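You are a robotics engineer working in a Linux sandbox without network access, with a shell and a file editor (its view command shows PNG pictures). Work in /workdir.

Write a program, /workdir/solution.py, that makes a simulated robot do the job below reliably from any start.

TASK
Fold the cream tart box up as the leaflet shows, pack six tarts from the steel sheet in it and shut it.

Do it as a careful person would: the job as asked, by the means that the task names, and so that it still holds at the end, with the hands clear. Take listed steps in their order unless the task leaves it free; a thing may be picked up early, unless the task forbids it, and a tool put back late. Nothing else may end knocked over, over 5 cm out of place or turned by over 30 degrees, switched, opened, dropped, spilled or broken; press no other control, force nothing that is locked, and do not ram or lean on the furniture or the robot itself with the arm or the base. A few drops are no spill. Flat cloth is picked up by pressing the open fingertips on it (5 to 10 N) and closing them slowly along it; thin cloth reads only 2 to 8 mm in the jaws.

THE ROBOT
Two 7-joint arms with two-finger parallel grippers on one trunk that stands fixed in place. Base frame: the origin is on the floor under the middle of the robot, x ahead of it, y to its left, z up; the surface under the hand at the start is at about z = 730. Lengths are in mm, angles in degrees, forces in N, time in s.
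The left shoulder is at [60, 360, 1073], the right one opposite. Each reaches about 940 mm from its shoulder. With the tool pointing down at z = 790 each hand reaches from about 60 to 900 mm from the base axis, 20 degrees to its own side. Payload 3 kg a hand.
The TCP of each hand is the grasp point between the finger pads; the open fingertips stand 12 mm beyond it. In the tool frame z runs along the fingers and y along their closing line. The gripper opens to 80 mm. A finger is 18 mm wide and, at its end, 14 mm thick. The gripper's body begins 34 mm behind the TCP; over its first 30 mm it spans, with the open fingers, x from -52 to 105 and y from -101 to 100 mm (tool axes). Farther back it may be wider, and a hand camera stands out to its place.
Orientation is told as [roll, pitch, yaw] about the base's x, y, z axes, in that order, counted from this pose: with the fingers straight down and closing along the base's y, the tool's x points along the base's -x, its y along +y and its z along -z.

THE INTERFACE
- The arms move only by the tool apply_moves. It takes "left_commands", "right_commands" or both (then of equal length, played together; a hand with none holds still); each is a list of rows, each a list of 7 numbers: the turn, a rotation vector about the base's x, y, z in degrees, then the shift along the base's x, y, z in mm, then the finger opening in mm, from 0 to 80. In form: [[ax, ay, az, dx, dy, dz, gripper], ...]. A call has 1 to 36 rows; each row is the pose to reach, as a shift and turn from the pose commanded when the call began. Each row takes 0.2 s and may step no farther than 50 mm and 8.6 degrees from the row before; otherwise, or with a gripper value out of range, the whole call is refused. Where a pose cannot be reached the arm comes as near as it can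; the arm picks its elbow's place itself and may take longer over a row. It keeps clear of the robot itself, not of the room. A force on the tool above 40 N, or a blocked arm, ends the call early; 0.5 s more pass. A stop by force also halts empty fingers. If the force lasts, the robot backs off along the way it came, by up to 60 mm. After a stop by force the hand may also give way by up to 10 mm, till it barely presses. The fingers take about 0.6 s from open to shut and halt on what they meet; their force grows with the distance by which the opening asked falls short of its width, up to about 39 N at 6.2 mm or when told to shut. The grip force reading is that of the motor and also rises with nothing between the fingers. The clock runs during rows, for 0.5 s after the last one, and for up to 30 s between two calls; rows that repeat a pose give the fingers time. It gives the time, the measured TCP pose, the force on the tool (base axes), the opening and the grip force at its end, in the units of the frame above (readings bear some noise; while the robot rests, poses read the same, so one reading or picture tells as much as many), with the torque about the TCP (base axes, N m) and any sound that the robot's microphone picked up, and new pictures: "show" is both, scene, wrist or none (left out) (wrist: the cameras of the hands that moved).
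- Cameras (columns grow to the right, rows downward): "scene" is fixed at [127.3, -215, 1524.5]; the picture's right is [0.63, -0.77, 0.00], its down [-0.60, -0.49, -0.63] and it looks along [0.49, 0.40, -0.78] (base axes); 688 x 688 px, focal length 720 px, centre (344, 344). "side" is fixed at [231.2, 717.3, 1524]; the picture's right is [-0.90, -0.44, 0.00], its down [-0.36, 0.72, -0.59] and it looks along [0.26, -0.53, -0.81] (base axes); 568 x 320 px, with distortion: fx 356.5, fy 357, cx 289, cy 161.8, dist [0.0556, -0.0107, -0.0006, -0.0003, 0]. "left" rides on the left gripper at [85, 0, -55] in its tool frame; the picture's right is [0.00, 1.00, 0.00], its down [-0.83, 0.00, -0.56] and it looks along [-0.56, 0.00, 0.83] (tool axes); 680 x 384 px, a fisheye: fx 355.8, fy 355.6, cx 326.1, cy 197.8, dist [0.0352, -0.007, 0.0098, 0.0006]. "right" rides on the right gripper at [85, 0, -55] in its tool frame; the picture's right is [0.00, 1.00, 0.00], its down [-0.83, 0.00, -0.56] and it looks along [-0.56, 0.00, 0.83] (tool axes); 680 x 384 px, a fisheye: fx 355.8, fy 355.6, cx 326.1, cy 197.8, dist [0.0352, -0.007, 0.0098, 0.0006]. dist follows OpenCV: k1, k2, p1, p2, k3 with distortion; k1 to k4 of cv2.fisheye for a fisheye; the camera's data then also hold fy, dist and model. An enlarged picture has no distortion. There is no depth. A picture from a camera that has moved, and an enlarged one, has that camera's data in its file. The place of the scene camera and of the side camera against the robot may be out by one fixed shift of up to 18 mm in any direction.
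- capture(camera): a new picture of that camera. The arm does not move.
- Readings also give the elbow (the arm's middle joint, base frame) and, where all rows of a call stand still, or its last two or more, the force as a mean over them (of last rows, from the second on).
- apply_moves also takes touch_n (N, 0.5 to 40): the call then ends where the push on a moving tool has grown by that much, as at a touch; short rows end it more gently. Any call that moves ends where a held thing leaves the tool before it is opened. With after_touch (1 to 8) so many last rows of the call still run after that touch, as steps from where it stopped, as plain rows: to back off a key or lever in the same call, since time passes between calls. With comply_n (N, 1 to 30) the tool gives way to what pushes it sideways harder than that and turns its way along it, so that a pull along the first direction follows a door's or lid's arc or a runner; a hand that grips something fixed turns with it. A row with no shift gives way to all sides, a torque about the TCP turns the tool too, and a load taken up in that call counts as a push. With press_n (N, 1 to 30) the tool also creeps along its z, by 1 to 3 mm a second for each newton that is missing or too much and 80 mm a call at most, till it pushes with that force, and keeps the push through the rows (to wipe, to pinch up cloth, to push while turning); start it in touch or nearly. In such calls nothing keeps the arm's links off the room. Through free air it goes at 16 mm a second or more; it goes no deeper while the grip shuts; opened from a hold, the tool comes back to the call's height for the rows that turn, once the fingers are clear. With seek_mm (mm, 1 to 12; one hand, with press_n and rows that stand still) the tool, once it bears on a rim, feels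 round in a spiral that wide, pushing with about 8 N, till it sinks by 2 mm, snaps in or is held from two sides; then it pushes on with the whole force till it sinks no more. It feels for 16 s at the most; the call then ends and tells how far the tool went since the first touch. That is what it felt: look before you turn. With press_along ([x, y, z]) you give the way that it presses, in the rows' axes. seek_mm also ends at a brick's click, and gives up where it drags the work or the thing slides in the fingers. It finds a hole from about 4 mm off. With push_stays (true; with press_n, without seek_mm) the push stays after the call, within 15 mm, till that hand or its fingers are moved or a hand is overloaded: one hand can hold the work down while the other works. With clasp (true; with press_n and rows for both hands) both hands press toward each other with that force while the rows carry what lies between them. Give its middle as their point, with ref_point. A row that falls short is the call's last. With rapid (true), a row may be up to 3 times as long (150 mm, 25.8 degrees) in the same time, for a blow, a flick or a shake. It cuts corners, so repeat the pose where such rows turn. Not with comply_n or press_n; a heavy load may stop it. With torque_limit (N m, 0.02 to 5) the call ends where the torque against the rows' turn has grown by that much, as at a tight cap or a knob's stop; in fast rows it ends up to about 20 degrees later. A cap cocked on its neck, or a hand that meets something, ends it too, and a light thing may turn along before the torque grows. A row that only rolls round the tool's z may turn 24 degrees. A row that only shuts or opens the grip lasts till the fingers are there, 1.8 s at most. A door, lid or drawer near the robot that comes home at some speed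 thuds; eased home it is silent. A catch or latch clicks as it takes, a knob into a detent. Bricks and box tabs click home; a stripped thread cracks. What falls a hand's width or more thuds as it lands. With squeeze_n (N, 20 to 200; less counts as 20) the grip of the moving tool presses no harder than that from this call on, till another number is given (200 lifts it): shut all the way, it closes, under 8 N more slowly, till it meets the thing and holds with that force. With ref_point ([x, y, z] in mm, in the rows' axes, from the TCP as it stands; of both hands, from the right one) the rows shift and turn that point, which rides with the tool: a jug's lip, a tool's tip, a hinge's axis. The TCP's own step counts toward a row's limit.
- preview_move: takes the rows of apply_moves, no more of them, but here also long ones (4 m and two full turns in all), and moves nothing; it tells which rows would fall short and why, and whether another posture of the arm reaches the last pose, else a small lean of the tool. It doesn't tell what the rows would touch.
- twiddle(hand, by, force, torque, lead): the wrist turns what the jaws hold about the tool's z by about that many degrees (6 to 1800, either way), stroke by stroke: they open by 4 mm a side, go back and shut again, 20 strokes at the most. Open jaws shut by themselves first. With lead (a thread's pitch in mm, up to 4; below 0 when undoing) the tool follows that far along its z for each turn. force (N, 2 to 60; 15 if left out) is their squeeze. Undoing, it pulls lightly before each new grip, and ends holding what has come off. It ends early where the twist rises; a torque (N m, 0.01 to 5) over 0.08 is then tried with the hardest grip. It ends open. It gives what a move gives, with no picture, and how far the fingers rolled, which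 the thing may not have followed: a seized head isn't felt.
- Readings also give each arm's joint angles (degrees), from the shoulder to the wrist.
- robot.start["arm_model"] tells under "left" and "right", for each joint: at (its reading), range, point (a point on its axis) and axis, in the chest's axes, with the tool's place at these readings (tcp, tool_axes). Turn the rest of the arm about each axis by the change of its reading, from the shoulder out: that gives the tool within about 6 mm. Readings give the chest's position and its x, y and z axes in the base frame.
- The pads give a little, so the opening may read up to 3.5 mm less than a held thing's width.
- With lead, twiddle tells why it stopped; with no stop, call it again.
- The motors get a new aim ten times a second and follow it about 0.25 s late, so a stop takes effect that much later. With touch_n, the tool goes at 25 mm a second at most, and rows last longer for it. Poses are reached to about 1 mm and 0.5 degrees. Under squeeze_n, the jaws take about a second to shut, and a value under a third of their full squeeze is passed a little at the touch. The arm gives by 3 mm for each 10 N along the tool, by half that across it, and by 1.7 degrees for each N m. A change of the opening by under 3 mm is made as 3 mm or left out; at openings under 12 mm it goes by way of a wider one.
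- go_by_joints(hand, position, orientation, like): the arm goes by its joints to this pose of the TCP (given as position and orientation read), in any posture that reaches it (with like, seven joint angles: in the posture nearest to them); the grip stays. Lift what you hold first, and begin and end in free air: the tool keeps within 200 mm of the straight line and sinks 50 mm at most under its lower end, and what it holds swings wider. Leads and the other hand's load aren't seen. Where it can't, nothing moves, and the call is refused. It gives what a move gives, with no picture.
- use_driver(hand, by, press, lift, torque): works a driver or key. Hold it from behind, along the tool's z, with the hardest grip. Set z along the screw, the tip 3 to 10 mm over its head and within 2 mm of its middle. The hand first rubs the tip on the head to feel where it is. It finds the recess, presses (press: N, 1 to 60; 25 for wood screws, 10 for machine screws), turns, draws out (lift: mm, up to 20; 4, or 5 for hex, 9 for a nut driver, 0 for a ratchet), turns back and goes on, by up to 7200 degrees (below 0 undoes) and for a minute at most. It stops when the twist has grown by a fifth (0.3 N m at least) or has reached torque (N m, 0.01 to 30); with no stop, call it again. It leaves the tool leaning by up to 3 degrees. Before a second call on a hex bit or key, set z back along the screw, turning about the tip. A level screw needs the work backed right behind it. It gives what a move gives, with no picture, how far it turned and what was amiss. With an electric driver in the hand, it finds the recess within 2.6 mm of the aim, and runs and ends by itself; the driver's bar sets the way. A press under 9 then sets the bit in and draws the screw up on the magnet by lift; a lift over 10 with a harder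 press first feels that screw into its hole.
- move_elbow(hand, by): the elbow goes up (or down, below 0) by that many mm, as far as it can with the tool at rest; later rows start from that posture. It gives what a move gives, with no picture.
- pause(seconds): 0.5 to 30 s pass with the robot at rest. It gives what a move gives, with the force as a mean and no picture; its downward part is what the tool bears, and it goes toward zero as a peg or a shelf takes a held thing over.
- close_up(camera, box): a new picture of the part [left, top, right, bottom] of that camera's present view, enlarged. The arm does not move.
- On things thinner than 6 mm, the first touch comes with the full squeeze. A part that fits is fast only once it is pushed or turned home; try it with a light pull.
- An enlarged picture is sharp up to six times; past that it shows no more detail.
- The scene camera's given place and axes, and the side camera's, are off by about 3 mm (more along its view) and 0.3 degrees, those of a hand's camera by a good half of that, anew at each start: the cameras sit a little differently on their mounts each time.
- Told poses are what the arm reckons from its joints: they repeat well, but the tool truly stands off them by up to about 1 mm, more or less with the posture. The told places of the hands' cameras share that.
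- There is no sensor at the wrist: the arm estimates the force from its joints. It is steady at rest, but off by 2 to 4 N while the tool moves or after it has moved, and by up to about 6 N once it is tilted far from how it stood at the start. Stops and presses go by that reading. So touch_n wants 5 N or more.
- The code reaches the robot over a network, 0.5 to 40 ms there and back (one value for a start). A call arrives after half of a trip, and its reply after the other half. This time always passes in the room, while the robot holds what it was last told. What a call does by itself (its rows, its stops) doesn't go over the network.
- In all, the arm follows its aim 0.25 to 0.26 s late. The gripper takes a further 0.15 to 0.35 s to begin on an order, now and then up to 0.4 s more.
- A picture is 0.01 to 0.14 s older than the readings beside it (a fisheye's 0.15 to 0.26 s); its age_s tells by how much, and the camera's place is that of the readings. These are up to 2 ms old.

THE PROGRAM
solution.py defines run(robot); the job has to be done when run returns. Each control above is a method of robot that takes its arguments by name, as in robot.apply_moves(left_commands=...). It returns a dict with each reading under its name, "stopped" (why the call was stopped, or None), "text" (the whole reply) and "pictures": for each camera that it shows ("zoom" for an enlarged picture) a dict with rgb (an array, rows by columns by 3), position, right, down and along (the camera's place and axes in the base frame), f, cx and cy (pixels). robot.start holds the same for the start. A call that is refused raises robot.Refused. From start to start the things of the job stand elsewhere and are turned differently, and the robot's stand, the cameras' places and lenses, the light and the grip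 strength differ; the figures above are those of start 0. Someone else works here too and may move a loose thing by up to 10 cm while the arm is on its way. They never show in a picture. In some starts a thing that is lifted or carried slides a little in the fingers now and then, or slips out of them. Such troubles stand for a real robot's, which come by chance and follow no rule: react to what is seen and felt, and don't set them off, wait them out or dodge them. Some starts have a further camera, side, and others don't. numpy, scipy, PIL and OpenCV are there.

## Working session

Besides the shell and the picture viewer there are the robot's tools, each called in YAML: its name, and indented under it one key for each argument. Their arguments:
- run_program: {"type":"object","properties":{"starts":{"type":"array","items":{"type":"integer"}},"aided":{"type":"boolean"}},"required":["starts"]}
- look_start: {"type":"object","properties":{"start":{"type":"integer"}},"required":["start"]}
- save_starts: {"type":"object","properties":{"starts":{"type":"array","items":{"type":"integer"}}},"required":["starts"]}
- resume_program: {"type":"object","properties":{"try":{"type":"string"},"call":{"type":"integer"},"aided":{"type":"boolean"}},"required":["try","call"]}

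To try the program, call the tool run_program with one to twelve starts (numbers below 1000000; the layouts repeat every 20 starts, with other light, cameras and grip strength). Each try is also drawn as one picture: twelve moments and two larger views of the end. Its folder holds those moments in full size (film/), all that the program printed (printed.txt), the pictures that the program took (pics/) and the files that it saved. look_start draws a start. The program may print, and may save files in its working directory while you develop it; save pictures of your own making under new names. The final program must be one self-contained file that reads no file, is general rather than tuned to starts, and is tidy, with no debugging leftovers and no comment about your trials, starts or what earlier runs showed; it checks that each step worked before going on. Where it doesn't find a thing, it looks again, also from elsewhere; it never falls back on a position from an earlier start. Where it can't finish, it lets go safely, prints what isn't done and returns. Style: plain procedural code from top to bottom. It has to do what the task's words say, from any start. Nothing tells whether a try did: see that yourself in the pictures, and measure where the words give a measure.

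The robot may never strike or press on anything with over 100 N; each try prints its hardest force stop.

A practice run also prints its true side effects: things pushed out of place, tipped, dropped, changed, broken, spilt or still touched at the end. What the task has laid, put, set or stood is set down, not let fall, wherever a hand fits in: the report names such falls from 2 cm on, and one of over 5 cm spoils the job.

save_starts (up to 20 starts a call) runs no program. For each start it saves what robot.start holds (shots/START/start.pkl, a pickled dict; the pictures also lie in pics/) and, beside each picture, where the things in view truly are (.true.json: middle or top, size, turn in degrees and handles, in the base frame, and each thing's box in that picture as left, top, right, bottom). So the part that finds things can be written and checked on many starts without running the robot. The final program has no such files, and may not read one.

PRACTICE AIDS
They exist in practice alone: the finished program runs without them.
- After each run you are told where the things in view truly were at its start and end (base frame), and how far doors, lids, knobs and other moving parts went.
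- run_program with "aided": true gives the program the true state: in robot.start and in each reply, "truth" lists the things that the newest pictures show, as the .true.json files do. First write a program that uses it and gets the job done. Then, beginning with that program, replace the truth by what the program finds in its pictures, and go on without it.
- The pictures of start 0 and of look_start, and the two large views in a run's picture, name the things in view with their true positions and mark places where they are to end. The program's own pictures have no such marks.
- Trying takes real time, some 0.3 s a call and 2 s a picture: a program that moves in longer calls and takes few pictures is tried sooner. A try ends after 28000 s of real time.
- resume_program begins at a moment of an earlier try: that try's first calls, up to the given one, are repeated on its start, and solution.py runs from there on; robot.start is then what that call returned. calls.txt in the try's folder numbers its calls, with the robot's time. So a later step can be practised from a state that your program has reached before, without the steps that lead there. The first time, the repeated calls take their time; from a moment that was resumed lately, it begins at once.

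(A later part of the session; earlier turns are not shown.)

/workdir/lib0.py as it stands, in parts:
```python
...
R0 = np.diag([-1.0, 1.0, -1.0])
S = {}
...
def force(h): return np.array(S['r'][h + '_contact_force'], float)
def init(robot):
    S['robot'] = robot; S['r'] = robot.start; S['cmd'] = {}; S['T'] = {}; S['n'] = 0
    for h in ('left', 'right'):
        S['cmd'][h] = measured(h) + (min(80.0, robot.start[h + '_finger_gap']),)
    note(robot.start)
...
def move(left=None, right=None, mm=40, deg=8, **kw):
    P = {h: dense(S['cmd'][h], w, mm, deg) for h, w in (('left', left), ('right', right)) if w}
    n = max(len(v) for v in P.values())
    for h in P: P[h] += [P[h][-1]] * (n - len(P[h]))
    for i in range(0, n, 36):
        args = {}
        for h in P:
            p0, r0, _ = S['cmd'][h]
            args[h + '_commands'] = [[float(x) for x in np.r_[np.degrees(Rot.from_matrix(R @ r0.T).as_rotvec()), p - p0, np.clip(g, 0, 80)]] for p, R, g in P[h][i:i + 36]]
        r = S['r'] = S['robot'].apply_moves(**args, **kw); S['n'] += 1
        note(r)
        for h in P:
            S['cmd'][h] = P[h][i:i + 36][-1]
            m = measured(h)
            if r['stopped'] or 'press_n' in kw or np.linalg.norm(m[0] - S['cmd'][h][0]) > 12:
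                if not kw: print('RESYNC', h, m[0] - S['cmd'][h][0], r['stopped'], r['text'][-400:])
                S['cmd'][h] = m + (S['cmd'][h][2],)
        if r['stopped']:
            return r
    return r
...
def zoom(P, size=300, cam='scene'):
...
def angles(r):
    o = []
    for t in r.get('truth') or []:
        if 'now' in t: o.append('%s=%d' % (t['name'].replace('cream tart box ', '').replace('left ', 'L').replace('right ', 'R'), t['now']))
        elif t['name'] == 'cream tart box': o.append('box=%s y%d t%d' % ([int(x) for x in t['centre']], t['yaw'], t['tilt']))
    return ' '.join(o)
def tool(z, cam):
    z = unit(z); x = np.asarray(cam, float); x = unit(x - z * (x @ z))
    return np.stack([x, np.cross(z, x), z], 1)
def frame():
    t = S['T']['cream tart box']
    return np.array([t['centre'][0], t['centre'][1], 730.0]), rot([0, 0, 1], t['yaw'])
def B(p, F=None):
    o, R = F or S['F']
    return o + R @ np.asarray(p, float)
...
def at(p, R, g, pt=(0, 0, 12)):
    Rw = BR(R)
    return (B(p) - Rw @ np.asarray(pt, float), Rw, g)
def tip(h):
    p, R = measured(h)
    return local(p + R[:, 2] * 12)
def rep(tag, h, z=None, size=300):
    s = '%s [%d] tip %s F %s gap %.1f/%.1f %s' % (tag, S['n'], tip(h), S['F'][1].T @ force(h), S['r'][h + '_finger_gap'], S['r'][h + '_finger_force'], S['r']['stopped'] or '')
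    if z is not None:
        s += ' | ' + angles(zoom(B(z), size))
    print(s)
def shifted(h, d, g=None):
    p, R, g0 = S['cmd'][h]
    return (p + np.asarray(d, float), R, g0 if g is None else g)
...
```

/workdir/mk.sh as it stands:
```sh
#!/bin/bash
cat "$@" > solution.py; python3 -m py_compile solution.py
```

run_program:
  starts: [8]
  aided: true

```text
start 8: the program ran to its end; ended at 92 s after 39 calls; force stops 0; side effects: none; picture: runs/009_start8/film.png
truly, at the start (base frame, mm): cream tart box middle [452.0, 268.0, 731.0], turned 6.0 degrees; tart middle [439.0, -108.0, 744.0], turned 159.0 degrees; cream tart box inside top [452.0, 270.0, 733.0], turned 6.0 degrees; tart middle [374.0, -27.0, 744.0], turned 84.0 degrees; tart middle [447.0, -34.0, 744.0], turned 134.0 degrees; tart middle [367.0, -101.0, 744.0], turned 109.0 degrees; tart middle [512.0, -115.0, 744.0], turned -151.0 degrees; tart middle [520.0, -42.0, 744.0], turned -176.0 degrees; steel sheet middle [443.0, -71.0, 734.0], turned -96.0 degrees; cream tart box back wall middle [441.0, 367.0, 731.0], turned to -0.0 degrees (shut 90.0, open 0.0); cream tart box right side middle [565.0, 281.0, 731.0], turned to 0.0 degrees (shut 90.0, open 0.0); cream tart box right back ear middle [554.0, 379.0, 731.0], turned to 0.0 degrees (shut 90.0, open 0.0); basket middle [505.0, -325.0, 748.0], turned -90.0 degrees; cream tart box front wall middle [463.0, 170.0, 731.0], turned to -0.0 degrees (shut 90.0, open 0.0); cream tart box lid middle [431.0, 460.0, 731.0], turned to 0.0 degrees (shut 90.0, open 0.0); cream tart box left side middle [338.0, 256.0, 731.0], turned to 0.0 degrees (shut 90.0, open 0.0)
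truly, at the end (base frame, mm): cream tart box middle [453.0, 269.0, 732.0], turned 6.0 degrees; tart middle [439.0, -108.0, 744.0], turned 159.0 degrees; cream tart box inside top [452.0, 270.0, 733.0], turned 6.0 degrees; tart middle [374.0, -27.0, 744.0], turned 84.0 degrees; tart middle [447.0, -34.0, 744.0], turned 134.0 degrees; tart middle [367.0, -101.0, 744.0], turned 109.0 degrees; tart middle [512.0, -115.0, 744.0], turned -151.0 degrees; tart middle [520.0, -42.0, 744.0], turned -176.0 degrees; cream tart box left side middle [339.0, 256.0, 732.0], turned to -0.1 degrees (shut 90.0, open 0.0); cream tart box right side middle [566.0, 281.0, 732.0], turned to 0.0 degrees (shut 90.0, open 0.0); cream tart box left back ear middle [328.0, 354.0, 732.0], turned to 0.1 degrees (shut 90.0, open 0.0); cream tart box left front ear middle [350.0, 155.0, 732.0], turned to 0.1 degrees (shut 90.0, open 0.0); cream tart box front wall middle [463.0, 170.0, 732.0], turned to -0.0 degrees (shut 90.0, open 0.0); cream tart box right front ear middle [577.0, 180.0, 732.0], turned to 0.0 degrees (shut 90.0, open 0.0); cream tart box back wall middle [442.0, 367.0, 732.0], turned to -0.0 degrees (shut 90.0, open 0.0); cream tart box right back ear middle [555.0, 379.0, 732.0], turned to 0.0 degrees (shut 90.0, open 0.0)
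truly, parts that move: cream tart box back wall turns from 90 (shut) to 0 (open) degrees: -0 at the start, -0 to -0 on the way, -0 at the end; cream tart box right side turns from 90 (shut) to 0 (open) degrees: 0 at the start, 0 to 0 on the way, 0 at the end; cream tart box right back ear turns from 90 (shut) to 0 (open) degrees: 0 at the start, 0 to 0 on the way, 0 at the end; cream tart box front wall turns from 90 (shut) to 0 (open) degrees: -0 at the start, -0 to -0 on the way, -0 at the end; cream tart box lid turns from 90 (shut) to 0 (open) degrees: 0 at the start, 0 to 0 on the way, 0 at the end; cream tart box left side turns from 90 (shut) to 0 (open) degrees: 0 at the start, -0.1 to 0 on the way, -0.1 at the end; cream tart box inner wall turns from 90 (shut) to 0 (open) degrees: 0 at the start, 0 to 0 on the way, 0 at the end; cream tart box wall top turns from 90 (shut) to 0 (open) degrees: -0 at the start, -0 to -0 on the way, -0 at the end
1, 83.0, 28.5, 27.7, -17.9, 81.7, -128.7]
right_elbow: [263.9, -107.0, 1039.0]
left joints allow a turn about the tool's z of: [180.0, 0.0]
chest position: [0.1, -0.1, 1072.9]
chest axes: [[1.0, 0.0, 0.0], [0.0, 1.0, 0.0], [0.0, 0.0, 1.0]]
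th135 [30] tip [-113.6   -0.6   34.6] F [ 0.8 -1.5 -0.7] gap 0.0/21.1  | box=[453, 269, 732] y6 t0 Lside=0 Rside=0 Lback ear=0 Lfront ear=0 front wall=0 Rfront ear=0 back wall=0 Rback ear=0
RESYNC left [21.1  1.6 24.8] None 4.6, -176.5]
right_contact_force: [0.0, -2.2, -1.8]
right_ft_torque: [0.26, -0.06, -0.02]
right_finger_gap: 0.0
right_finger_force: 21.2
right_joint angles: [44.1, 83.0, 28.5, 27.7, -17.9, 81.7, -128.7]
right_elbow: [263.9, -107.0, 1039.0]
left joints allow a turn about the tool's z of: [180.0, 0.0]
chest position: [0.1, -0.1, 1072.9]
chest axes: [[1.0, 0.0, 0.0], [0.0, 1.0, 0.0], [0.0, 0.0, 1.0]]
  free [32] tip [-113.6   -0.6   34.5] F [ 0.6 -1.5 -0.7] gap 0.0/21.1  | box=[453, 269, 732] y6 t0 Lside=0 Rside=0 Lback ear=0 Lfront ear=0 front wall=0 Rfront ear=0 back wall=0 Rback ear=0
RESYNC left [-42.5  -4.4  14.5] None .6, -176.5]
right_contact_force: [-0.1, -2.2, -1.8]
right_ft_torque: [0.26, -0.07, -0.01]
right_finger_gap: 0.0
right_finger_force: 21.1
right_joint angles: [44.1, 83.0, 28.5, 27.7, -17.9, 81.7, -128.7]
right_elbow: [263.9, -107.0, 1039.0]
left joints allow a turn about the tool's z of: [180.0, 0.0]
chest position: [0.1, -0.1, 1072.9]
chest axes: [[1.0, 0.0, 0.0], [0.0, 1.0, 0.0], [0.0, 0.0, 1.0]]
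th150 [34] tip [-113.7    0.1   34.3] F [ 1.6 -1.3 -0.3] gap 0.0/21.2  | box=[453, 269, 732] y6 t0 Lside=0 Rside=0 Lback ear=0 Lfront ear=0 front wall=0 Rfront ear=0 back wall=0 Rback ear=0
RESYNC left [20.1  2.1 21.7] None .6, -176.5]
right_contact_force: [-0.2, -2.2, -1.8]
right_ft_torque: [0.23, -0.08, -0.03]
right_finger_gap: 0.0
right_finger_force: 21.1
right_joint angles: [44.1, 83.0, 28.5, 27.7, -17.9, 81.7, -128.7]
right_elbow: [263.9, -107.0, 1039.0]
left joints allow a turn about the tool's z of: [180.0, 0.0]
chest position: [0.1, -0.1, 1072.9]
chest axes: [[1.0, 0.0, 0.0], [0.0, 1.0, 0.0], [0.0, 0.0, 1.0]]
  free [36] tip [-113.7   -0.    34.3] F [ 1.4 -1.  -0.4] gap 0.0/21.5  | box=[453, 269, 732] y6 t0 Lside=0 Rside=0 Lback ear=0 Lfront ear=0 front wall=0 Rfront ear=0 back wall=0 Rback ear=0
  30s [37] tip [-113.7    0.1   34.3] F [ 1.8 -1.2 -0.3] gap 0.0/20.6  | box=[453, 269, 732] y6 t0 Lside=0 Rside=0 Lback ear=0 Lfront ear=0 front wall=0 Rfront ear=0 back wall=0 Rback ear=0
```

```bash
cd /workdir; grep -v -E "^(right|left)[_ ]|^chest" runs/009_start8/printed.txt | cut -c1-150 | head -20
```

```text
RESYNC left [ -3.   -0.7 102.2] None ]
RESYNC right [-0.8 -7.6 26.8] None ]
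RESYNC left [ -3.   -0.4 121.4] None , -128.7]
RESYNC right [-0.8 -7.6 37.8] None , -128.7]
L [4] tip [-156.1   -0.1  122. ] F [ 0.4 -0.3  0.7] gap 0.0/21.4 
R [4] tip [48.5 -7.3 37.9] F [-0.2 -2.4 -1.8] gap 0.0/21.2 
push [8] tip [-143.2   -0.3    2.9] F [-1.  -1.1  7.7] gap 0.0/21.2 
th30 [9] tip [-138.3   -0.1   22.8] F [ 1.4 -0.9 -0.8] gap 0.0/20.8  | box=[453, 269, 732] y6 t0 Lside=0 Rside=0 Lback ear=0 Lfront ear=0 front wall=0
th45 [11] tip [-131.6    0.2   31.2] F [ 1.4 -0.5  1.2] gap 0.0/21.3  | box=[453, 269, 732] y6 t0 Lside=0 Rside=0 Lback ear=0 Lfront ear=0 front wall=
th60 [14] tip [-119.     0.6   31.6] F [ 0.9 -1.5  0.9] gap 0.0/21.1  | box=[453, 269, 732] y6 t0 Lside=0 Rside=0 Lback ear=0 Lfront ear=0 front wall=
  free [16] tip [-133.4   -0.6   12.3] F [2.4 0.2 1.6] gap 0.0/20.7  | box=[453, 269, 732] y6 t0 Lside=0 Rside=0 Lback ear=0 Lfront ear=0 front wall=0
th90 [18] tip [-113.2   -0.2   34.6] F [ 0.5  0.4 -0.3] gap 0.0/21.0  | box=[453, 269, 732] y6 t0 Lside=0 Rside=0 Lback ear=0 Lfront ear=0 front wall=
  free [20] tip [-144.9    0.1   10.6] F [ 0.5 -0.8  1.1] gap 0.0/20.9  | box=[453, 269, 732] y6 t0 Lside=0 Rside=0 Lback ear=0 Lfront ear=0 front wal
RESYNC left [-20.3  -2.2  -0.6] None 14.6, -176.5]
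th105 [22] tip [-113.3   -0.1   34.9] F [0.9 0.2 0.8] gap 0.0/21.0  | box=[453, 269, 732] y6 t0 Lside=0 Rside=0 Lback ear=0 Lfront ear=0 front wall=0 
RESYNC left [21.2  2.1 25.2] None 4.6, -176.5]
  free [24] tip [-113.4   -0.1   34.9] F [0.9 0.2 0.6] gap 0.0/21.3  | box=[453, 269, 732] y6 t0 Lside=0 Rside=0 Lback ear=0 Lfront ear=0 front wall=0
RESYNC left [-28.3  -2.4   1.6] None 4.6, -176.5]
th120 [26] tip [-112.6    0.6   33.9] F [-0.8 -1.8 -0.9] gap 0.0/20.9  | box=[453, 269, 732] y6 t0 Lside=0 Rside=0 Lback ear=0 Lfront ear=0 front wall
RESYNC left [21.   2.8 21.3] None 4.6, -176.5]
```

View /workdir/runs/009_start8/film.png

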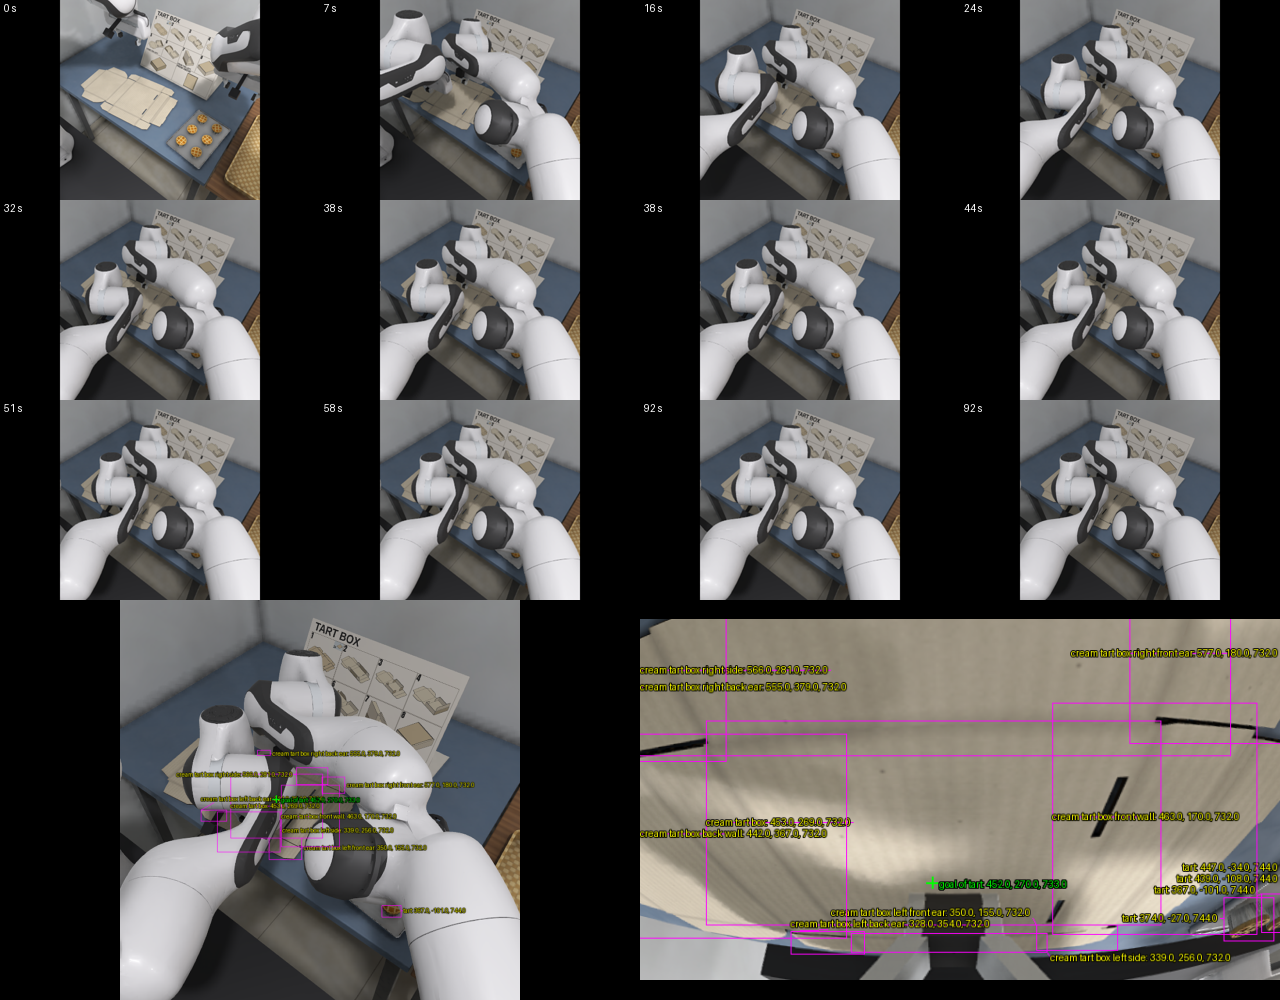

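```bash
cd /workdir; sed -i "s/print('RESYNC', h, m\[0\] - S\['cmd'\]\[h\]\[0\], r\['stopped'\], r\['text'\]\[-400:\])/print('RESYNC', h, m[0] - S['cmd'][h][0], r['stopped'])/" lib0.py
cat > e4.py <<'EOF'
def planar(h, C, u, cam):
    C=np.asarray(C,float); u=np.asarray(u,float); up=np.array([0,0,1.])
    def f(pu,pz,phi,g,off=0):
        """tip point at lateral offset off (along closing axis, outward +) is put at (pu,pz)"""
        a=np.radians(phi); e=u*np.cos(a)+up*np.sin(a); z=u*np.sin(a)-up*np.cos(a)
        R=tool(z,cam)
        return at(C+u*pu+up*pz-e*off,R,g)
    return f
def run(robot):
    init(robot); S['F']=frame()
    h='left'
    f=planar(h,[-91.5,0,0],[-1,0,0],[0,1,0])
    move(left=[f(-45,150,-1.6,80,-54)],right=[(np.array([450,-350,1050.]),R0,80)])
    move(left=[f(-45,15,-1.6,80,-54)])
    move(left=[f(-45,3.3-3.5,-1.6,80,-54)]*3,mm=5)
    rep('down',h); print(S['r']['left_orientation'],S['r']['left_ft_torque'])
    move(left=[f(-45,3.3-3.5,-1.6,74,-51)]*4,mm=5)
    rep('close',h,[-100,0,0],200)
    def st(th,g):
        t=np.radians(th); bu,bz=44*np.cos(t)+1.0*np.sin(t),1.5+44*np.sin(t)-1.0*np.cos(t)
        phi=np.degrees(np.arcsin((bz-2.9)/(g+14)))
        return f(bu,bz-3.5,phi,g,g/2)
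    for th,g in ((5,74),(10,74),(20,71),(30,71),(40,68),(50,65),(60,62),(70,59)):
        move(left=[st(th,g)]*3,mm=3,deg=2)
        rep('th%d'%th,h,[-100,0,0],200); print(S['r']['left_ft_torque'])
    move(left=[shifted(h,[0,0,5],80)]*3+[shifted(h,[0,0,80],80)])
    rep('free',h,[-100,0,0],200)
    S['r']=robot.pause(seconds=20)
    rep('20s',h,[-100,0,0],200)
EOF
./mk.sh lib0.py e4.py
```

```text
(no output)
```

run_program:
  starts: [8]
  aided: true

```text
start 8: the program ran to its end; ended at 41 s after 25 calls; force stops 1, the hardest at 40 N; side effects: none; picture: runs/010_start8/film.png
truly, at the start (base frame, mm): cream tart box middle [452.0, 268.0, 731.0], turned 6.0 degrees; tart middle [439.0, -108.0, 744.0], turned 159.0 degrees; cream tart box inside top [452.0, 270.0, 733.0], turned 6.0 degrees; tart middle [374.0, -27.0, 744.0], turned 84.0 degrees; tart middle [447.0, -34.0, 744.0], turned 134.0 degrees; tart middle [367.0, -101.0, 744.0], turned 109.0 degrees; tart middle [512.0, -115.0, 744.0], turned -151.0 degrees; tart middle [520.0, -42.0, 744.0], turned -176.0 degrees; steel sheet middle [443.0, -71.0, 734.0], turned -96.0 degrees; cream tart box back wall middle [441.0, 367.0, 731.0], turned to -0.0 degrees (shut 90.0, open 0.0); cream tart box right side middle [565.0, 281.0, 731.0], turned to 0.0 degrees (shut 90.0, open 0.0); cream tart box right back ear middle [554.0, 379.0, 731.0], turned to 0.0 degrees (shut 90.0, open 0.0); basket middle [505.0, -325.0, 748.0], turned -90.0 degrees; cream tart box front wall middle [463.0, 170.0, 731.0], turned to -0.0 degrees (shut 90.0, open 0.0); cream tart box lid middle [431.0, 460.0, 731.0], turned to 0.0 degrees (shut 90.0, open 0.0); cream tart box left side middle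 [338.0, 256.0, 731.0], turned to 0.0 degrees (shut 90.0, open 0.0)
truly, at the end (base frame, mm): cream tart box middle [464.0, 270.0, 731.0], turned 7.0 degrees; tart middle [439.0, -108.0, 744.0], turned 159.0 degrees; cream tart box inside top [463.0, 272.0, 733.0], turned 7.0 degrees; tart middle [374.0, -27.0, 744.0], turned 84.0 degrees; tart middle [447.0, -34.0, 744.0], turned 134.0 degrees; tart middle [367.0, -101.0, 744.0], turned 109.0 degrees; tart middle [512.0, -115.0, 744.0], turned -151.0 degrees; tart middle [520.0, -42.0, 744.0], turned -176.0 degrees; cream tart box left side middle [350.0, 256.0, 732.0], turned to 0.2 degrees (shut 90.0, open 0.0); cream tart box left back ear middle [338.0, 354.0, 732.0], turned to 0.4 degrees (shut 90.0, open 0.0); cream tart box left front ear middle [363.0, 155.0, 732.0], turned to 0.0 degrees (shut 90.0, open 0.0); cream tart box back wall middle [451.0, 369.0, 732.0], turned to 0.1 degrees (shut 90.0, open 0.0); cream tart box front wall middle [476.0, 172.0, 732.0], turned to 0.2 degrees (shut 90.0, open 0.0); cream tart box wall top middle [479.0, 146.0, 732.0], turned to -0.0 degrees (shut 90.0, open 0.0); cream tart box inner wall middle [482.0, 121.0, 732.0], turned to -0.0 degrees (shut 90.0, open 0.0); cream tart box left lid wing middle [336.0, 452.0, 732.0], turned to 0.0 degrees (shut 90.0, open 0.0)
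truly, parts that move: cream tart box back wall turns from 90 (shut) to 0 (open) degrees: -0 at the start, -0 to 0.1 on the way, 0.1 at the end; cream tart box right side turns from 90 (shut) to 0 (open) degrees: 0 at the start, 0 to 0 on the way, 0 at the end; cream tart box right back ear turns from 90 (shut) to 0 (open) degrees: 0 at the start, 0 to 0 on the way, 0 at the end; cream tart box front wall turns from 90 (shut) to 0 (open) degrees: -0 at the start, -0 to 0.2 on the way, 0.2 at the end; cream tart box lid turns from 90 (shut) to 0 (open) degrees: 0 at the start, 0 to 0 on the way, 0 at the end; cream tart box left side turns from 90 (shut) to 0 (open) degrees: 0 at the start, 0 to 0.2 on the way, 0.2 at the end; cream tart box left back ear turns from 90 (shut) to 0 (open) degrees: 0 at the start, 0 to 0.4 on the way, 0.4 at the end; cream tart box left front ear turns from 90 (shut) to 0 (open) degrees: -0 at the start, -0 to -0 on the way, 0 at the end
 passed its limit at 40 N (the readings are from after the stop); the commanded pose is now the measured one
close [4] tip [-96.5  -0.7   1.7] F [ 0.1 -2.  -0.1] gap 73.8/0.0 stopped in row 4 (left hand): the force on the tool passed its limit at 40 N (the readings are from after the stop); the commanded pose is now the measured one | box=[455, 269, 731] y7 t0 Lside=0 Lback ear=0 Lfront ear=0 front wall=0 back wall=0 wall top=0 inner wall=0 Llid wing=0
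th5 [6] tip [-96.9  -0.8   2.8] F [ 1.4 -3.   6.2] gap 73.8/0.1  | box=[455, 269, 731] y7 t0 Lside=0 Lback ear=0 Lfront ear=0 front wall=0 back wall=0 wall top=0 inner wall=0 Llid wing=0
[0.33, 0.0, 0.24]
th10 [8] tip [-97.   -1.    4.8] F [ 1.7 -1.4  5.8] gap 73.8/0.5  | box=[455, 269, 731] y7 t0 Lside=0 Lback ear=0 Lfront ear=0 front wall=0 back wall=0 wall top=0 inner wall=0 Llid wing=0
[-0.01, -0.07, 0.1]
th20 [10] tip [-96.6  -0.5   9.1] F [ 1.3 -2.   5.2] gap 71.0/0.2  | box=[454, 269, 731] y6 t0 Lside=0 Lback ear=0 Lfront ear=0 front wall=0 back wall=0 wall top=0 inner wall=0 Llid wing=0
[-0.08, -0.22, -0.24]
th30 [12] tip [-95.3  -0.7  13.2] F [-0.5 -3.8  7.1] gap 70.3/0.1  | box=[454, 269, 731] y6 t0 Lside=0 Lback ear=0 Lfront ear=0 front wall=0 back wall=0 wall top=0 inner wall=0 Llid wing=0
[0.07, -0.2, -0.14]
th40 [14] tip [-93.   -0.8  16.9] F [-0.3 -1.5  7.1] gap 66.5/0.1  | box=[454, 269, 731] y6 t0 Lside=0 Lback ear=0 Lfront ear=0 front wall=0 back wall=0 wall top=0 inner wall=0 Llid wing=0
[-0.24, -0.11, 0.18]
th50 [16] tip [-90.3  -0.4  20.8] F [-2.7 -1.6  7.2] gap 66.1/0.0  | box=[455, 269, 731] y6 t0 Lside=0 Lback ear=0 Lfront ear=0 front wall=0 back wall=0 wall top=0 inner wall=0 Llid wing=0
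[0.01, -0.13, 0.04]
th60 [18] tip [-87.6  -0.3  23.3] F [-2.  -3.  10.7] gap 61.9/0.1  | box=[454, 269, 731] y6 t0 Lside=0 Lback ear=0 Lfront ear=0 front wall=0 back wall=0 wall top=0 inner wall=0 Llid wing=0
[0.14, -0.27, -0.1]
th70 [20] tip [-83.   -0.4  25.1] F [-2.6 -0.3  9.1] gap 57.6/0.1  | box=[456, 269, 731] y6 t0 Lside=0 Lback ear=0 Lfront ear=0 front wall=0 back wall=0 wall top=0 inner wall=0 Rside=0
[0.08, -0.09, 0.05]
free [22] tip [-83.5   0.1 102.6] F [ 1.8 -0.8  0.5] gap 79.6/0.0  | box=[464, 270, 731] y7 t0 Lside=0 Lback ear=0 Lfront ear=0 back wall=0 front wall=0 wall top=0 inner wall=0 Llid wing=0
20s [23] tip [-83.3  -0.3 102.6] F [ 2.1 -1.4  1. ] gap 79.6/0.1  | box=[464, 270, 731] y7 t0 Lside=0 Lback ear=0 Lfront ear=0 back wall=0 front wall=0 wall top=0 inner wall=0 Llid wing=0
```

```bash
cd /workdir; head -4 runs/010_start8/printed.txt | cut -c1-250
```

```text
down [3] tip [-100.8   -0.1    1.6] F [-0.2  1.2 11.2] gap 79.8/0.0 
[1.6, 0.0, -84.2] [0.09, 0.11, 0.1]
RESYNC left [ 1.  -0.6  3.3] stopped in row 4 (left hand): the force on the tool passed its limit at 40 N (the readings are from after the stop); the commanded pose is now the measured one
close [4] tip [-96.5  -0.7   1.7] F [ 0.1 -2.  -0.1] gap 73.8/0.0 stopped in row 4 (left hand): the force on the tool passed its limit at 40 N (the readings are from after the stop); the commanded pose is now the measured one | box=[455, 269, 731] y7
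```

```bash
cd /workdir; cat >> lib0.py <<'EOF'
def planar(C, u, cam):
    C=np.asarray(C,float); u=np.asarray(u,float); up=np.array([0,0,1.])
    def f(pu,pz,phi,g,off=0):
        a=np.radians(phi); e=u*np.cos(a)+up*np.sin(a); z=u*np.sin(a)-up*np.cos(a)
        return at(C+u*pu+up*pz-e*off,tool(z,cam),g)
    return f
def rep(tag, h, z=None, size=200, only=None):
    r=S['r']
    s = '%s [%d] tip %s F %s T %s gap %.1f/%.1f %s' % (tag, S['n'], tip(h), S['F'][1].T @ force(h), S['F'][1].T @ np.array(r[h+'_ft_torque'])*10, r[h + '_finger_gap'], r[h + '_finger_force'], (r['stopped'] or '')[:70])
    snd=[l for l in r['text'].split('\n') if 'sound' in l or 'click' in l]
    if snd: s+=' SND '+' '.join(snd)[:80]
    if z is not None:
        a=angles(zoom(B(z), size))
        import re
        s += ' | ' + re.sub(r'[A-Za-z][a-zA-Z ]*=-?0(?= |$) ?','',a)
    print(s)
EOF
cat > e4.py <<'EOF'
def run(robot):
    init(robot); S['F']=frame()
    h='left'
    f=planar([-91.5,0,0],[-1,0,0],[0,1,0])
    move(right=[(np.array([450,-350,1050.]),R0,80)])
    for press,phi in ((2,-1.0),(3.5,-0.5),(2,-1.5)):
        zoom(B([0,0,0])); S['F']=frame()
        move(left=[f(9,60,phi,80)])
        zc=2.9+40*np.sin(np.radians(phi))
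        move(left=[f(9,10,phi,80),f(9,zc-press,phi,80)]*1+[f(9,zc-press,phi,80)]*2,mm=10)
        rep('down',h)
        for g in (76.5,73,69.5,66,62.5):
            move(left=[shifted(h,[0,0,0],g)]*4)
            rep('close',h,[-100,0,0])
        move(left=[shifted(h,[0,0,20])])
EOF
./mk.sh lib0.py e4.py
```

```text
(no output)
```

run_program:
  starts: [8]
  aided: true

```text
start 8: the program ran to its end; ended at 38 s after 43 calls; force stops 1, the hardest at 40 N; side effects: none; picture: runs/011_start8/film.png
truly, at the start (base frame, mm): cream tart box middle [452.0, 268.0, 731.0], turned 6.0 degrees; tart middle [439.0, -108.0, 744.0], turned 159.0 degrees; cream tart box inside top [452.0, 270.0, 733.0], turned 6.0 degrees; tart middle [374.0, -27.0, 744.0], turned 84.0 degrees; tart middle [447.0, -34.0, 744.0], turned 134.0 degrees; tart middle [367.0, -101.0, 744.0], turned 109.0 degrees; tart middle [512.0, -115.0, 744.0], turned -151.0 degrees; tart middle [520.0, -42.0, 744.0], turned -176.0 degrees; steel sheet middle [443.0, -71.0, 734.0], turned -96.0 degrees; cream tart box back wall middle [441.0, 367.0, 731.0], turned to -0.0 degrees (shut 90.0, open 0.0); cream tart box right side middle [565.0, 281.0, 731.0], turned to 0.0 degrees (shut 90.0, open 0.0); cream tart box right back ear middle [554.0, 379.0, 731.0], turned to 0.0 degrees (shut 90.0, open 0.0); basket middle [505.0, -325.0, 748.0], turned -90.0 degrees; cream tart box front wall middle [463.0, 170.0, 731.0], turned to -0.0 degrees (shut 90.0, open 0.0); cream tart box lid middle [431.0, 460.0, 731.0], turned to 0.0 degrees (shut 90.0, open 0.0); cream tart box left side middle [338.0, 256.0, 731.0], turned to 0.0 degrees (shut 90.0, open 0.0)
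truly, at the end (base frame, mm): cream tart box middle [468.0, 271.0, 732.0], turned 8.0 degrees; tart middle [439.0, -108.0, 744.0], turned 159.0 degrees; cream tart box inside top [468.0, 273.0, 733.0], turned 8.0 degrees; tart middle [374.0, -27.0, 744.0], turned 84.0 degrees; tart middle [447.0, -34.0, 744.0], turned 134.0 degrees; tart middle [367.0, -101.0, 744.0], turned 109.0 degrees; tart middle [512.0, -115.0, 744.0], turned -151.0 degrees; tart middle [520.0, -42.0, 744.0], turned -176.0 degrees; cream tart box left side middle [355.0, 256.0, 732.0], turned to 0.9 degrees (shut 90.0, open 0.0); cream tart box left back ear middle [342.0, 354.0, 732.0], turned to 0.3 degrees (shut 90.0, open 0.0); cream tart box left front ear middle [369.0, 155.0, 732.0], turned to -0.0 degrees (shut 90.0, open 0.0); cream tart box back wall middle [455.0, 369.0, 732.0], turned to -0.0 degrees (shut 90.0, open 0.0); cream tart box front wall middle [482.0, 172.0, 732.0], turned to 0.2 degrees (shut 90.0, open 0.0); cream tart box wall top middle [485.0, 147.0, 732.0], turned to -0.0 degrees (shut 90.0, open 0.0); cream tart box inner wall middle [488.0, 122.0, 732.0], turned to -0.0 degrees (shut 90.0, open 0.0); cream tart box left lid wing middle [339.0, 451.0, 732.0], turned to 0.1 degrees (shut 90.0, open 0.0)
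truly, parts that move: cream tart box back wall turns from 90 (shut) to 0 (open) degrees: -0 at the start, -0 to 0.1 on the way, -0 at the end; cream tart box right side turns from 90 (shut) to 0 (open) degrees: 0 at the start, 0 to 0 on the way, 0 at the end; cream tart box right back ear turns from 90 (shut) to 0 (open) degrees: 0 at the start, 0 to 0 on the way, 0 at the end; cream tart box front wall turns from 90 (shut) to 0 (open) degrees: -0 at the start, -0 to 0.3 on the way, 0.2 at the end; cream tart box lid turns from 90 (shut) to 0 (open) degrees: 0 at the start, 0 to 0 on the way, 0 at the end; cream tart box left side turns from 90 (shut) to 0 (open) degrees: 0 at the start, 0 to 0.9 on the way, 0.9 at the end; cream tart box right front ear turns from 90 (shut) to 0 (open) degrees: -0 at the start, -0 to -0 on the way, -0 at the end; cream tart box left back ear turns from 90 (shut) to 0 (open) degrees: 0 at the start, 0 to 0.4 on the way, 0.3 at the end
RESYNC left [ 0.2 -0.3  2. ] stopped in row 8 (left hand): the force on the tool passed its limit at 40 N (the readings are from after the stop); the commanded pose is now the measured one
down [4] tip [-100.3   -0.3    2.2] F [-0.6 -0.9  2.4] T [-0.6 -1.1  1. ] gap 80.0/0.0 stopped in row 8 (left hand): the force on the tool passed its limit a
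close [5] tip [-100.3   -0.3    2.3] F [ 0.1 -1.4  2.1] T [-1.1  0.6  1. ] gap 76.0/0.1  | box=[452, 268, 731] y6 t0 
close [7] tip [-100.4   -0.3    2.3] F [-0.4 -2.   2.1] T [-0.1  0.6  1.5] gap 73.0/0.2  | box=[452, 268, 731] y6 t0 
close [9] tip [-100.4   -0.4    2.3] F [-0.4 -1.9  1.9] T [-0.1  0.5  1.5] gap 70.0/0.2  | box=[454, 269, 731] y6 t0 
close [11] tip [-100.5   -0.4    2.4] F [-0.4 -2.   2.2] T [0.  0.4 1.3] gap 66.1/0.4  | box=[456, 269, 731] y7 t0 
close [13] tip [-100.5   -0.4    2.4] F [ 0.2 -1.7  2.1] T [-0.1  0.7  1.2] gap 62.1/0.1  | box=[458, 269, 731] y7 t0 
down [18] tip [-99.7   0.4   1.7] F [-2.9  1.   9.5] T [-3.1 -3.2  0.7] gap 79.6/0.0 
close [19] tip [-99.3   0.1   1.7] F [-1.2  1.1  6.9] T [-2.2 -3.3  2.9] gap 76.6/0.4  | box=[457, 269, 731] y7 t0 
close [21] tip [-99.9   0.1   2. ] F [-2.9  0.6  9.4] T [-1.3 -3.1  0.3] gap 73.5/2.0  | box=[458, 269, 731] y7 t0 
close [23] tip [-100.3    0.2    2.1] F [-3.4  2.4  9. ] T [-3.1 -2.4  0.6] gap 71.0/4.3  | box=[459, 269, 731] y7 t0 
close [25] tip [-100.3   -0.1    2. ] F [-1.3  3.1  9. ] T [-1.8 -1.1  0.6] gap 67.2/2.7  | box=[461, 270, 731] y7 t0 
close [27] tip [-100.3   -0.3    2.2] F [-2.2  3.6  9.9] T [-3.  -2.   0.5] gap 63.3/3.1  | box=[463, 270, 731] y7 t0 
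down [32] tip [-100.     0.2    1.6] F [-0.5  2.7  5. ] T [-2.2  0.4  3.3] gap 79.8/0.0 
close [33] tip [-99.7  -0.    1.6] F [-0.1  0.7  5.7] T [-1.1  1.2  4.1] gap 76.5/0.0  | box=[462, 269, 731] y7 t0 
close [35] tip [-100.2    0.5    1.6] F [-1.8 -0.4  6.9] T [-0.5 -1.4  1. ] gap 72.5/0.0  | box=[464, 270, 731] y7 t0 
close [37] tip [-100.4    0.2    1.6] F [-2.2  0.2  8.2] T [ 1.7 -1.3  0.5] gap 70.0/1.2  | box=[464, 270, 731] y7 t0 
close [39] tip [-100.3    0.3    1.6] F [-1.2 -1.2  7.6] T [ 0.3 -0.9  0.7] gap 66.1/0.0  | box=[466, 270, 731] y7 t0 
close [41] tip [-100.4    0.3    1.7] F [-1.6 -2.1  6.8] T [ 1.3 -0.6  1. ] gap 62.2/0.0  | box=[468, 271, 731] y8 t0
```

```bash
cd /workdir; cat $(ls -d runs/*|tail -1)/printed.txt | head -8 | cut -c1-200
```

```text
RESYNC left [ 0.2 -0.3  2. ] stopped in row 8 (left hand): the force on the tool passed its limit at 40 N (the readings are from after the stop); the commanded pose is now the measured one
down [4] tip [-100.3   -0.3    2.2] F [-0.6 -0.9  2.4] T [-0.6 -1.1  1. ] gap 80.0/0.0 stopped in row 8 (left hand): the force on the tool passed its limit a
close [5] tip [-100.3   -0.3    2.3] F [ 0.1 -1.4  2.1] T [-1.1  0.6  1. ] gap 76.0/0.1  | box=[452, 268, 731] y6 t0 
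close [7] tip [-100.4   -0.3    2.3] F [-0.4 -2.   2.1] T [-0.1  0.6  1.5] gap 73.0/0.2  | box=[452, 268, 731] y6 t0 
close [9] tip [-100.4   -0.4    2.3] F [-0.4 -1.9  1.9] T [-0.1  0.5  1.5] gap 70.0/0.2  | box=[454, 269, 731] y6 t0 
close [11] tip [-100.5   -0.4    2.4] F [-0.4 -2.   2.2] T [0.  0.4 1.3] gap 66.1/0.4  | box=[456, 269, 731] y7 t0 
close [13] tip [-100.5   -0.4    2.4] F [ 0.2 -1.7  2.1] T [-0.1  0.7  1.2] gap 62.1/0.1  | box=[458, 269, 731] y7 t0 
down [18] tip [-99.7   0.4   1.7] F [-2.9  1.   9.5] T [-3.1 -3.2  0.7] gap 79.6/0.0 
```

```bash
cd /workdir; cat > e4.py <<'EOF'
def run(robot):
    init(robot); S['F']=frame()
    h='left'
    f=planar([-91.5,0,0],[-1,0,0],[0,1,0])
    move(right=[(np.array([450,-350,1050.]),R0,80)])
    press=8; phi=0.3
    move(left=[f(9,60,phi,80)])
    move(left=[f(9,6,phi,80)],mm=10)
    move(left=[f(9,3-press,phi,80)],mm=1.5)
    rep('down',h); print(S['r']['left_orientation'])
    g=80
    for g in (74,70):
        move(left=[shifted(h,[0,0,0],g)]*4)
        rep('close',h,[-100,0,0])
    g0=S['r']['left_finger_gap']; ub=9+g0/2
    def st(th,g):
        t=np.radians(th); bu,bz=ub-45+45*np.cos(t)+1.0*np.sin(t),1.5+45*np.sin(t)-1.0*np.cos(t)
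        phi=np.degrees(np.arcsin((bz-2.9)/(g+14)))+1.9
        return f(bu,bz-press+1.5,phi,g,g/2)
    for th,g in ((8,70),(15,67),(22,64),(30,61),(37,58),(44,55),(50,52)):
        move(left=[shifted(h,[0,0,0],g)]*3+[st(th,g)]*2,mm=3,deg=2)
        rep('th%d'%th,h,[-100,0,0])
    move(left=[shifted(h,[0,0,8])],mm=2)
    rep('up',h,[-100,0,0],200)
    move(left=[shifted(h,[0,0,5],80)]*3+[shifted(h,[0,0,80],80)])
    rep('free',h,[-100,0,0],200)
    S['r']=robot.pause(seconds=20)
    rep('20s',h,[-100,0,0],200)
EOF
./mk.sh lib0.py e4.py
```

```text
(no output)
```

run_program:
  starts: [8]
  aided: true

```text
start 8: the program ran to its end; ended at 54 s after 28 calls; force stops 0; side effects: none; picture: runs/012_start8/film.png
truly, at the start (base frame, mm): cream tart box middle [452.0, 268.0, 731.0], turned 6.0 degrees; tart middle [439.0, -108.0, 744.0], turned 159.0 degrees; cream tart box inside top [452.0, 270.0, 733.0], turned 6.0 degrees; tart middle [374.0, -27.0, 744.0], turned 84.0 degrees; tart middle [447.0, -34.0, 744.0], turned 134.0 degrees; tart middle [367.0, -101.0, 744.0], turned 109.0 degrees; tart middle [512.0, -115.0, 744.0], turned -151.0 degrees; tart middle [520.0, -42.0, 744.0], turned -176.0 degrees; steel sheet middle [443.0, -71.0, 734.0], turned -96.0 degrees; cream tart box back wall middle [441.0, 367.0, 731.0], turned to -0.0 degrees (shut 90.0, open 0.0); cream tart box right side middle [565.0, 281.0, 731.0], turned to 0.0 degrees (shut 90.0, open 0.0); cream tart box right back ear middle [554.0, 379.0, 731.0], turned to 0.0 degrees (shut 90.0, open 0.0); basket middle [505.0, -325.0, 748.0], turned -90.0 degrees; cream tart box front wall middle [463.0, 170.0, 731.0], turned to -0.0 degrees (shut 90.0, open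 0.0); cream tart box lid middle [431.0, 460.0, 731.0], turned to 0.0 degrees (shut 90.0, open 0.0); cream tart box left side middle [338.0, 256.0, 731.0], turned to 0.0 degrees (shut 90.0, open 0.0)
truly, at the end (base frame, mm): cream tart box middle [448.0, 268.0, 731.0], turned 6.0 degrees; tart middle [439.0, -108.0, 744.0], turned 159.0 degrees; cream tart box inside top [448.0, 269.0, 733.0], turned 6.0 degrees; tart middle [374.0, -27.0, 744.0], turned 84.0 degrees; tart middle [447.0, -34.0, 744.0], turned 134.0 degrees; tart middle [367.0, -101.0, 744.0], turned 109.0 degrees; tart middle [512.0, -115.0, 744.0], turned -151.0 degrees; tart middle [520.0, -42.0, 744.0], turned -176.0 degrees; cream tart box left side middle [335.0, 255.0, 732.0], turned to 0.2 degrees (shut 90.0, open 0.0); cream tart box left back ear middle [324.0, 353.0, 732.0], turned to 0.4 degrees (shut 90.0, open 0.0); cream tart box left front ear middle [346.0, 154.0, 732.0], turned to 0.0 degrees (shut 90.0, open 0.0); cream tart box back wall middle [437.0, 366.0, 731.0], turned to -0.0 degrees (shut 90.0, open 0.0); cream tart box front wall middle [459.0, 169.0, 732.0], turned to 0.1 degrees (shut 90.0, open 0.0); cream tart box wall top middle [462.0, 143.0, 732.0], turned to -0.0 degrees (shut 90.0, open 0.0); cream tart box inner wall middle [465.0, 118.0, 732.0], turned to -0.0 degrees (shut 90.0, open 0.0); cream tart box left lid wing middle [323.0, 451.0, 732.0], turned to 0.0 degrees (shut 90.0, open 0.0)
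truly, parts that move: cream tart box back wall turns from 90 (shut) to 0 (open) degrees: -0 at the start, -0 to 0.1 on the way, -0 at the end; cream tart box right side turns from 90 (shut) to 0 (open) degrees: 0 at the start, 0 to 0 on the way, 0 at the end; cream tart box right back ear turns from 90 (shut) to 0 (open) degrees: 0 at the start, 0 to 0 on the way, 0 at the end; cream tart box front wall turns from 90 (shut) to 0 (open) degrees: -0 at the start, -0 to 0.1 on the way, 0.1 at the end; cream tart box lid turns from 90 (shut) to 0 (open) degrees: 0 at the start, 0 to 0 on the way, 0 at the end; cream tart box left side turns from 90 (shut) to 0 (open) degrees: 0 at the start, 0 to 6.9 on the way, 0.2 at the end; cream tart box right front ear turns from 90 (shut) to 0 (open) degrees: -0 at the start, -0 to -0 on the way, -0 at the end; cream tart box left back ear turns from 90 (shut) to 0 (open) degrees: 0 at the start, 0 to 0.4 on the way, 0.4 at the end
down [4] tip [-100.3   -0.6    1.7] F [-4.3 -1.2 19.9] T [ 0.6 -5.   3.3] gap 79.0/0.1 
[1.2, 0.0, -83.8]
close [5] tip [-99.1  -0.7   1.7] F [-1.   2.1 21.3] T [-0.2 -3.6  2.3] gap 76.0/4.7  | box=[452, 268, 731] y6 t0 
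close [7] tip [-99.3  -0.7   1.5] F [-2.2  1.6 19.2] T [ 1.  -4.6  0.9] gap 74.8/12.1  | box=[452, 268, 731] y6 t0 
th8 [9] tip [-99.2  -0.8   4.4] F [-2.7 -1.3 17.7] T [  3. -10.   1.] gap 74.5/11.7  | box=[452, 268, 731] y6 t0 Lside=6 
th15 [11] tip [-100.4   -1.2    7.2] F [-0.1  1.5 18.3] T [-2.  -6.4  1.1] gap 66.8/0.0  | box=[451, 268, 731] y6 t0 
th22 [13] tip [-99.1  -1.2   9.9] F [ 4.  -0.9 13.9] T [-0.4 -3.7  1.6] gap 63.8/0.2  | box=[450, 268, 731] y6 t0 
th30 [15] tip [-98.   -1.2  13.3] F [ 4.8 -2.8 13. ] T [-0.  -5.2 -0.1] gap 60.9/0.1  | box=[449, 267, 731] y6 t0 
th37 [17] tip [-97.2  -1.3  16.3] F [ 5.  -1.2 16.5] T [-2.9 -7.1  0.7] gap 57.8/0.2  | box=[448, 267, 731] y6 t0 
th44 [19] tip [-96.2  -0.8  18.9] F [ 4.3  0.1 15.8] T [-0.9 -4.7 -0.9] gap 54.1/0.1  | box=[446, 267, 731] y6 t0 
th50 [21] tip [-95.5  -1.1  20.7] F [ 6.2 -1.4 16.6] T [ 0.8 -4.3 -1. ] gap 50.5/0.0  | box=[444, 267, 731] y6 t0 
up [23] tip [-100.     0.1   23.3] F [ 2.9 -2.5  2.8] T [ 1.3  1.3 -0.7] gap 51.1/0.1  | box=[440, 267, 731] y6 t0 
free [25] tip [-100.1   -0.1  103. ] F [-0.5 -2.2  0.9] T [ 2.5 -0.6 -2.4] gap 80.0/0.0  | box=[448, 268, 731] y6 t0 
20s [26] tip [-100.4   -0.2  103.2] F [ 0.1 -3.1  2.4] T [ 2.5 -0.5 -2.8] gap 80.0/0.1  | box=[448, 268, 731] y6 t0
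```

```bash
cd /workdir; cat > e4.py <<'EOF'
def run(robot):
    init(robot); S['F']=frame()
    h='left'
    f=planar([-91.5,0,0],[-1,0,0],[0,1,0])
    move(right=[(np.array([450,-350,1050.]),R0,80)])
    press=7; phi=0.0
    move(left=[f(9,60,phi,80)])
    move(left=[f(9,6,phi,80)],mm=10)
    move(left=[f(9,3-press,phi,80)],mm=1.5)
    rep('down',h); print(S['r']['left_orientation'])
    for g in (74,71):
        move(left=[shifted(h,[0,0,0],g)]*4)
        rep('close',h)
    g0=S['r']['left_finger_gap']; a=g0+14-45; ua=9-g0/2-14
    def st(th,short):
        t=np.radians(th); bu,bz=a+45*np.cos(t),45*np.sin(t)
        phi=np.degrees(np.arctan2(bz,bu)); g=np.hypot(bu,bz)-14
        p=f(ua,2.9-press+1,phi,g,-g/2-14)
        return (p[0],p[1],g-short)
    for ths in ((5,10),(15,20),(25,30),(35,40),(45,50),(55,60),(65,70)):
        move(left=[st(th,4) for th in ths],mm=3,deg=2)
        rep('th%d'%ths[-1],h,[-100,0,0])
    move(left=[shifted(h,[0,0,7])],mm=2)
    rep('up',h,[-100,0,0],200)
    move(left=[shifted(h,[0,0,5],80)]*3+[shifted(h,[0,0,80],80)])
    rep('free',h,[-100,0,0],200)
    S['r']=robot.pause(seconds=20)
    rep('20s',h,[-100,0,0],200)
EOF
./mk.sh lib0.py e4.py
```

```text
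(no output)
```

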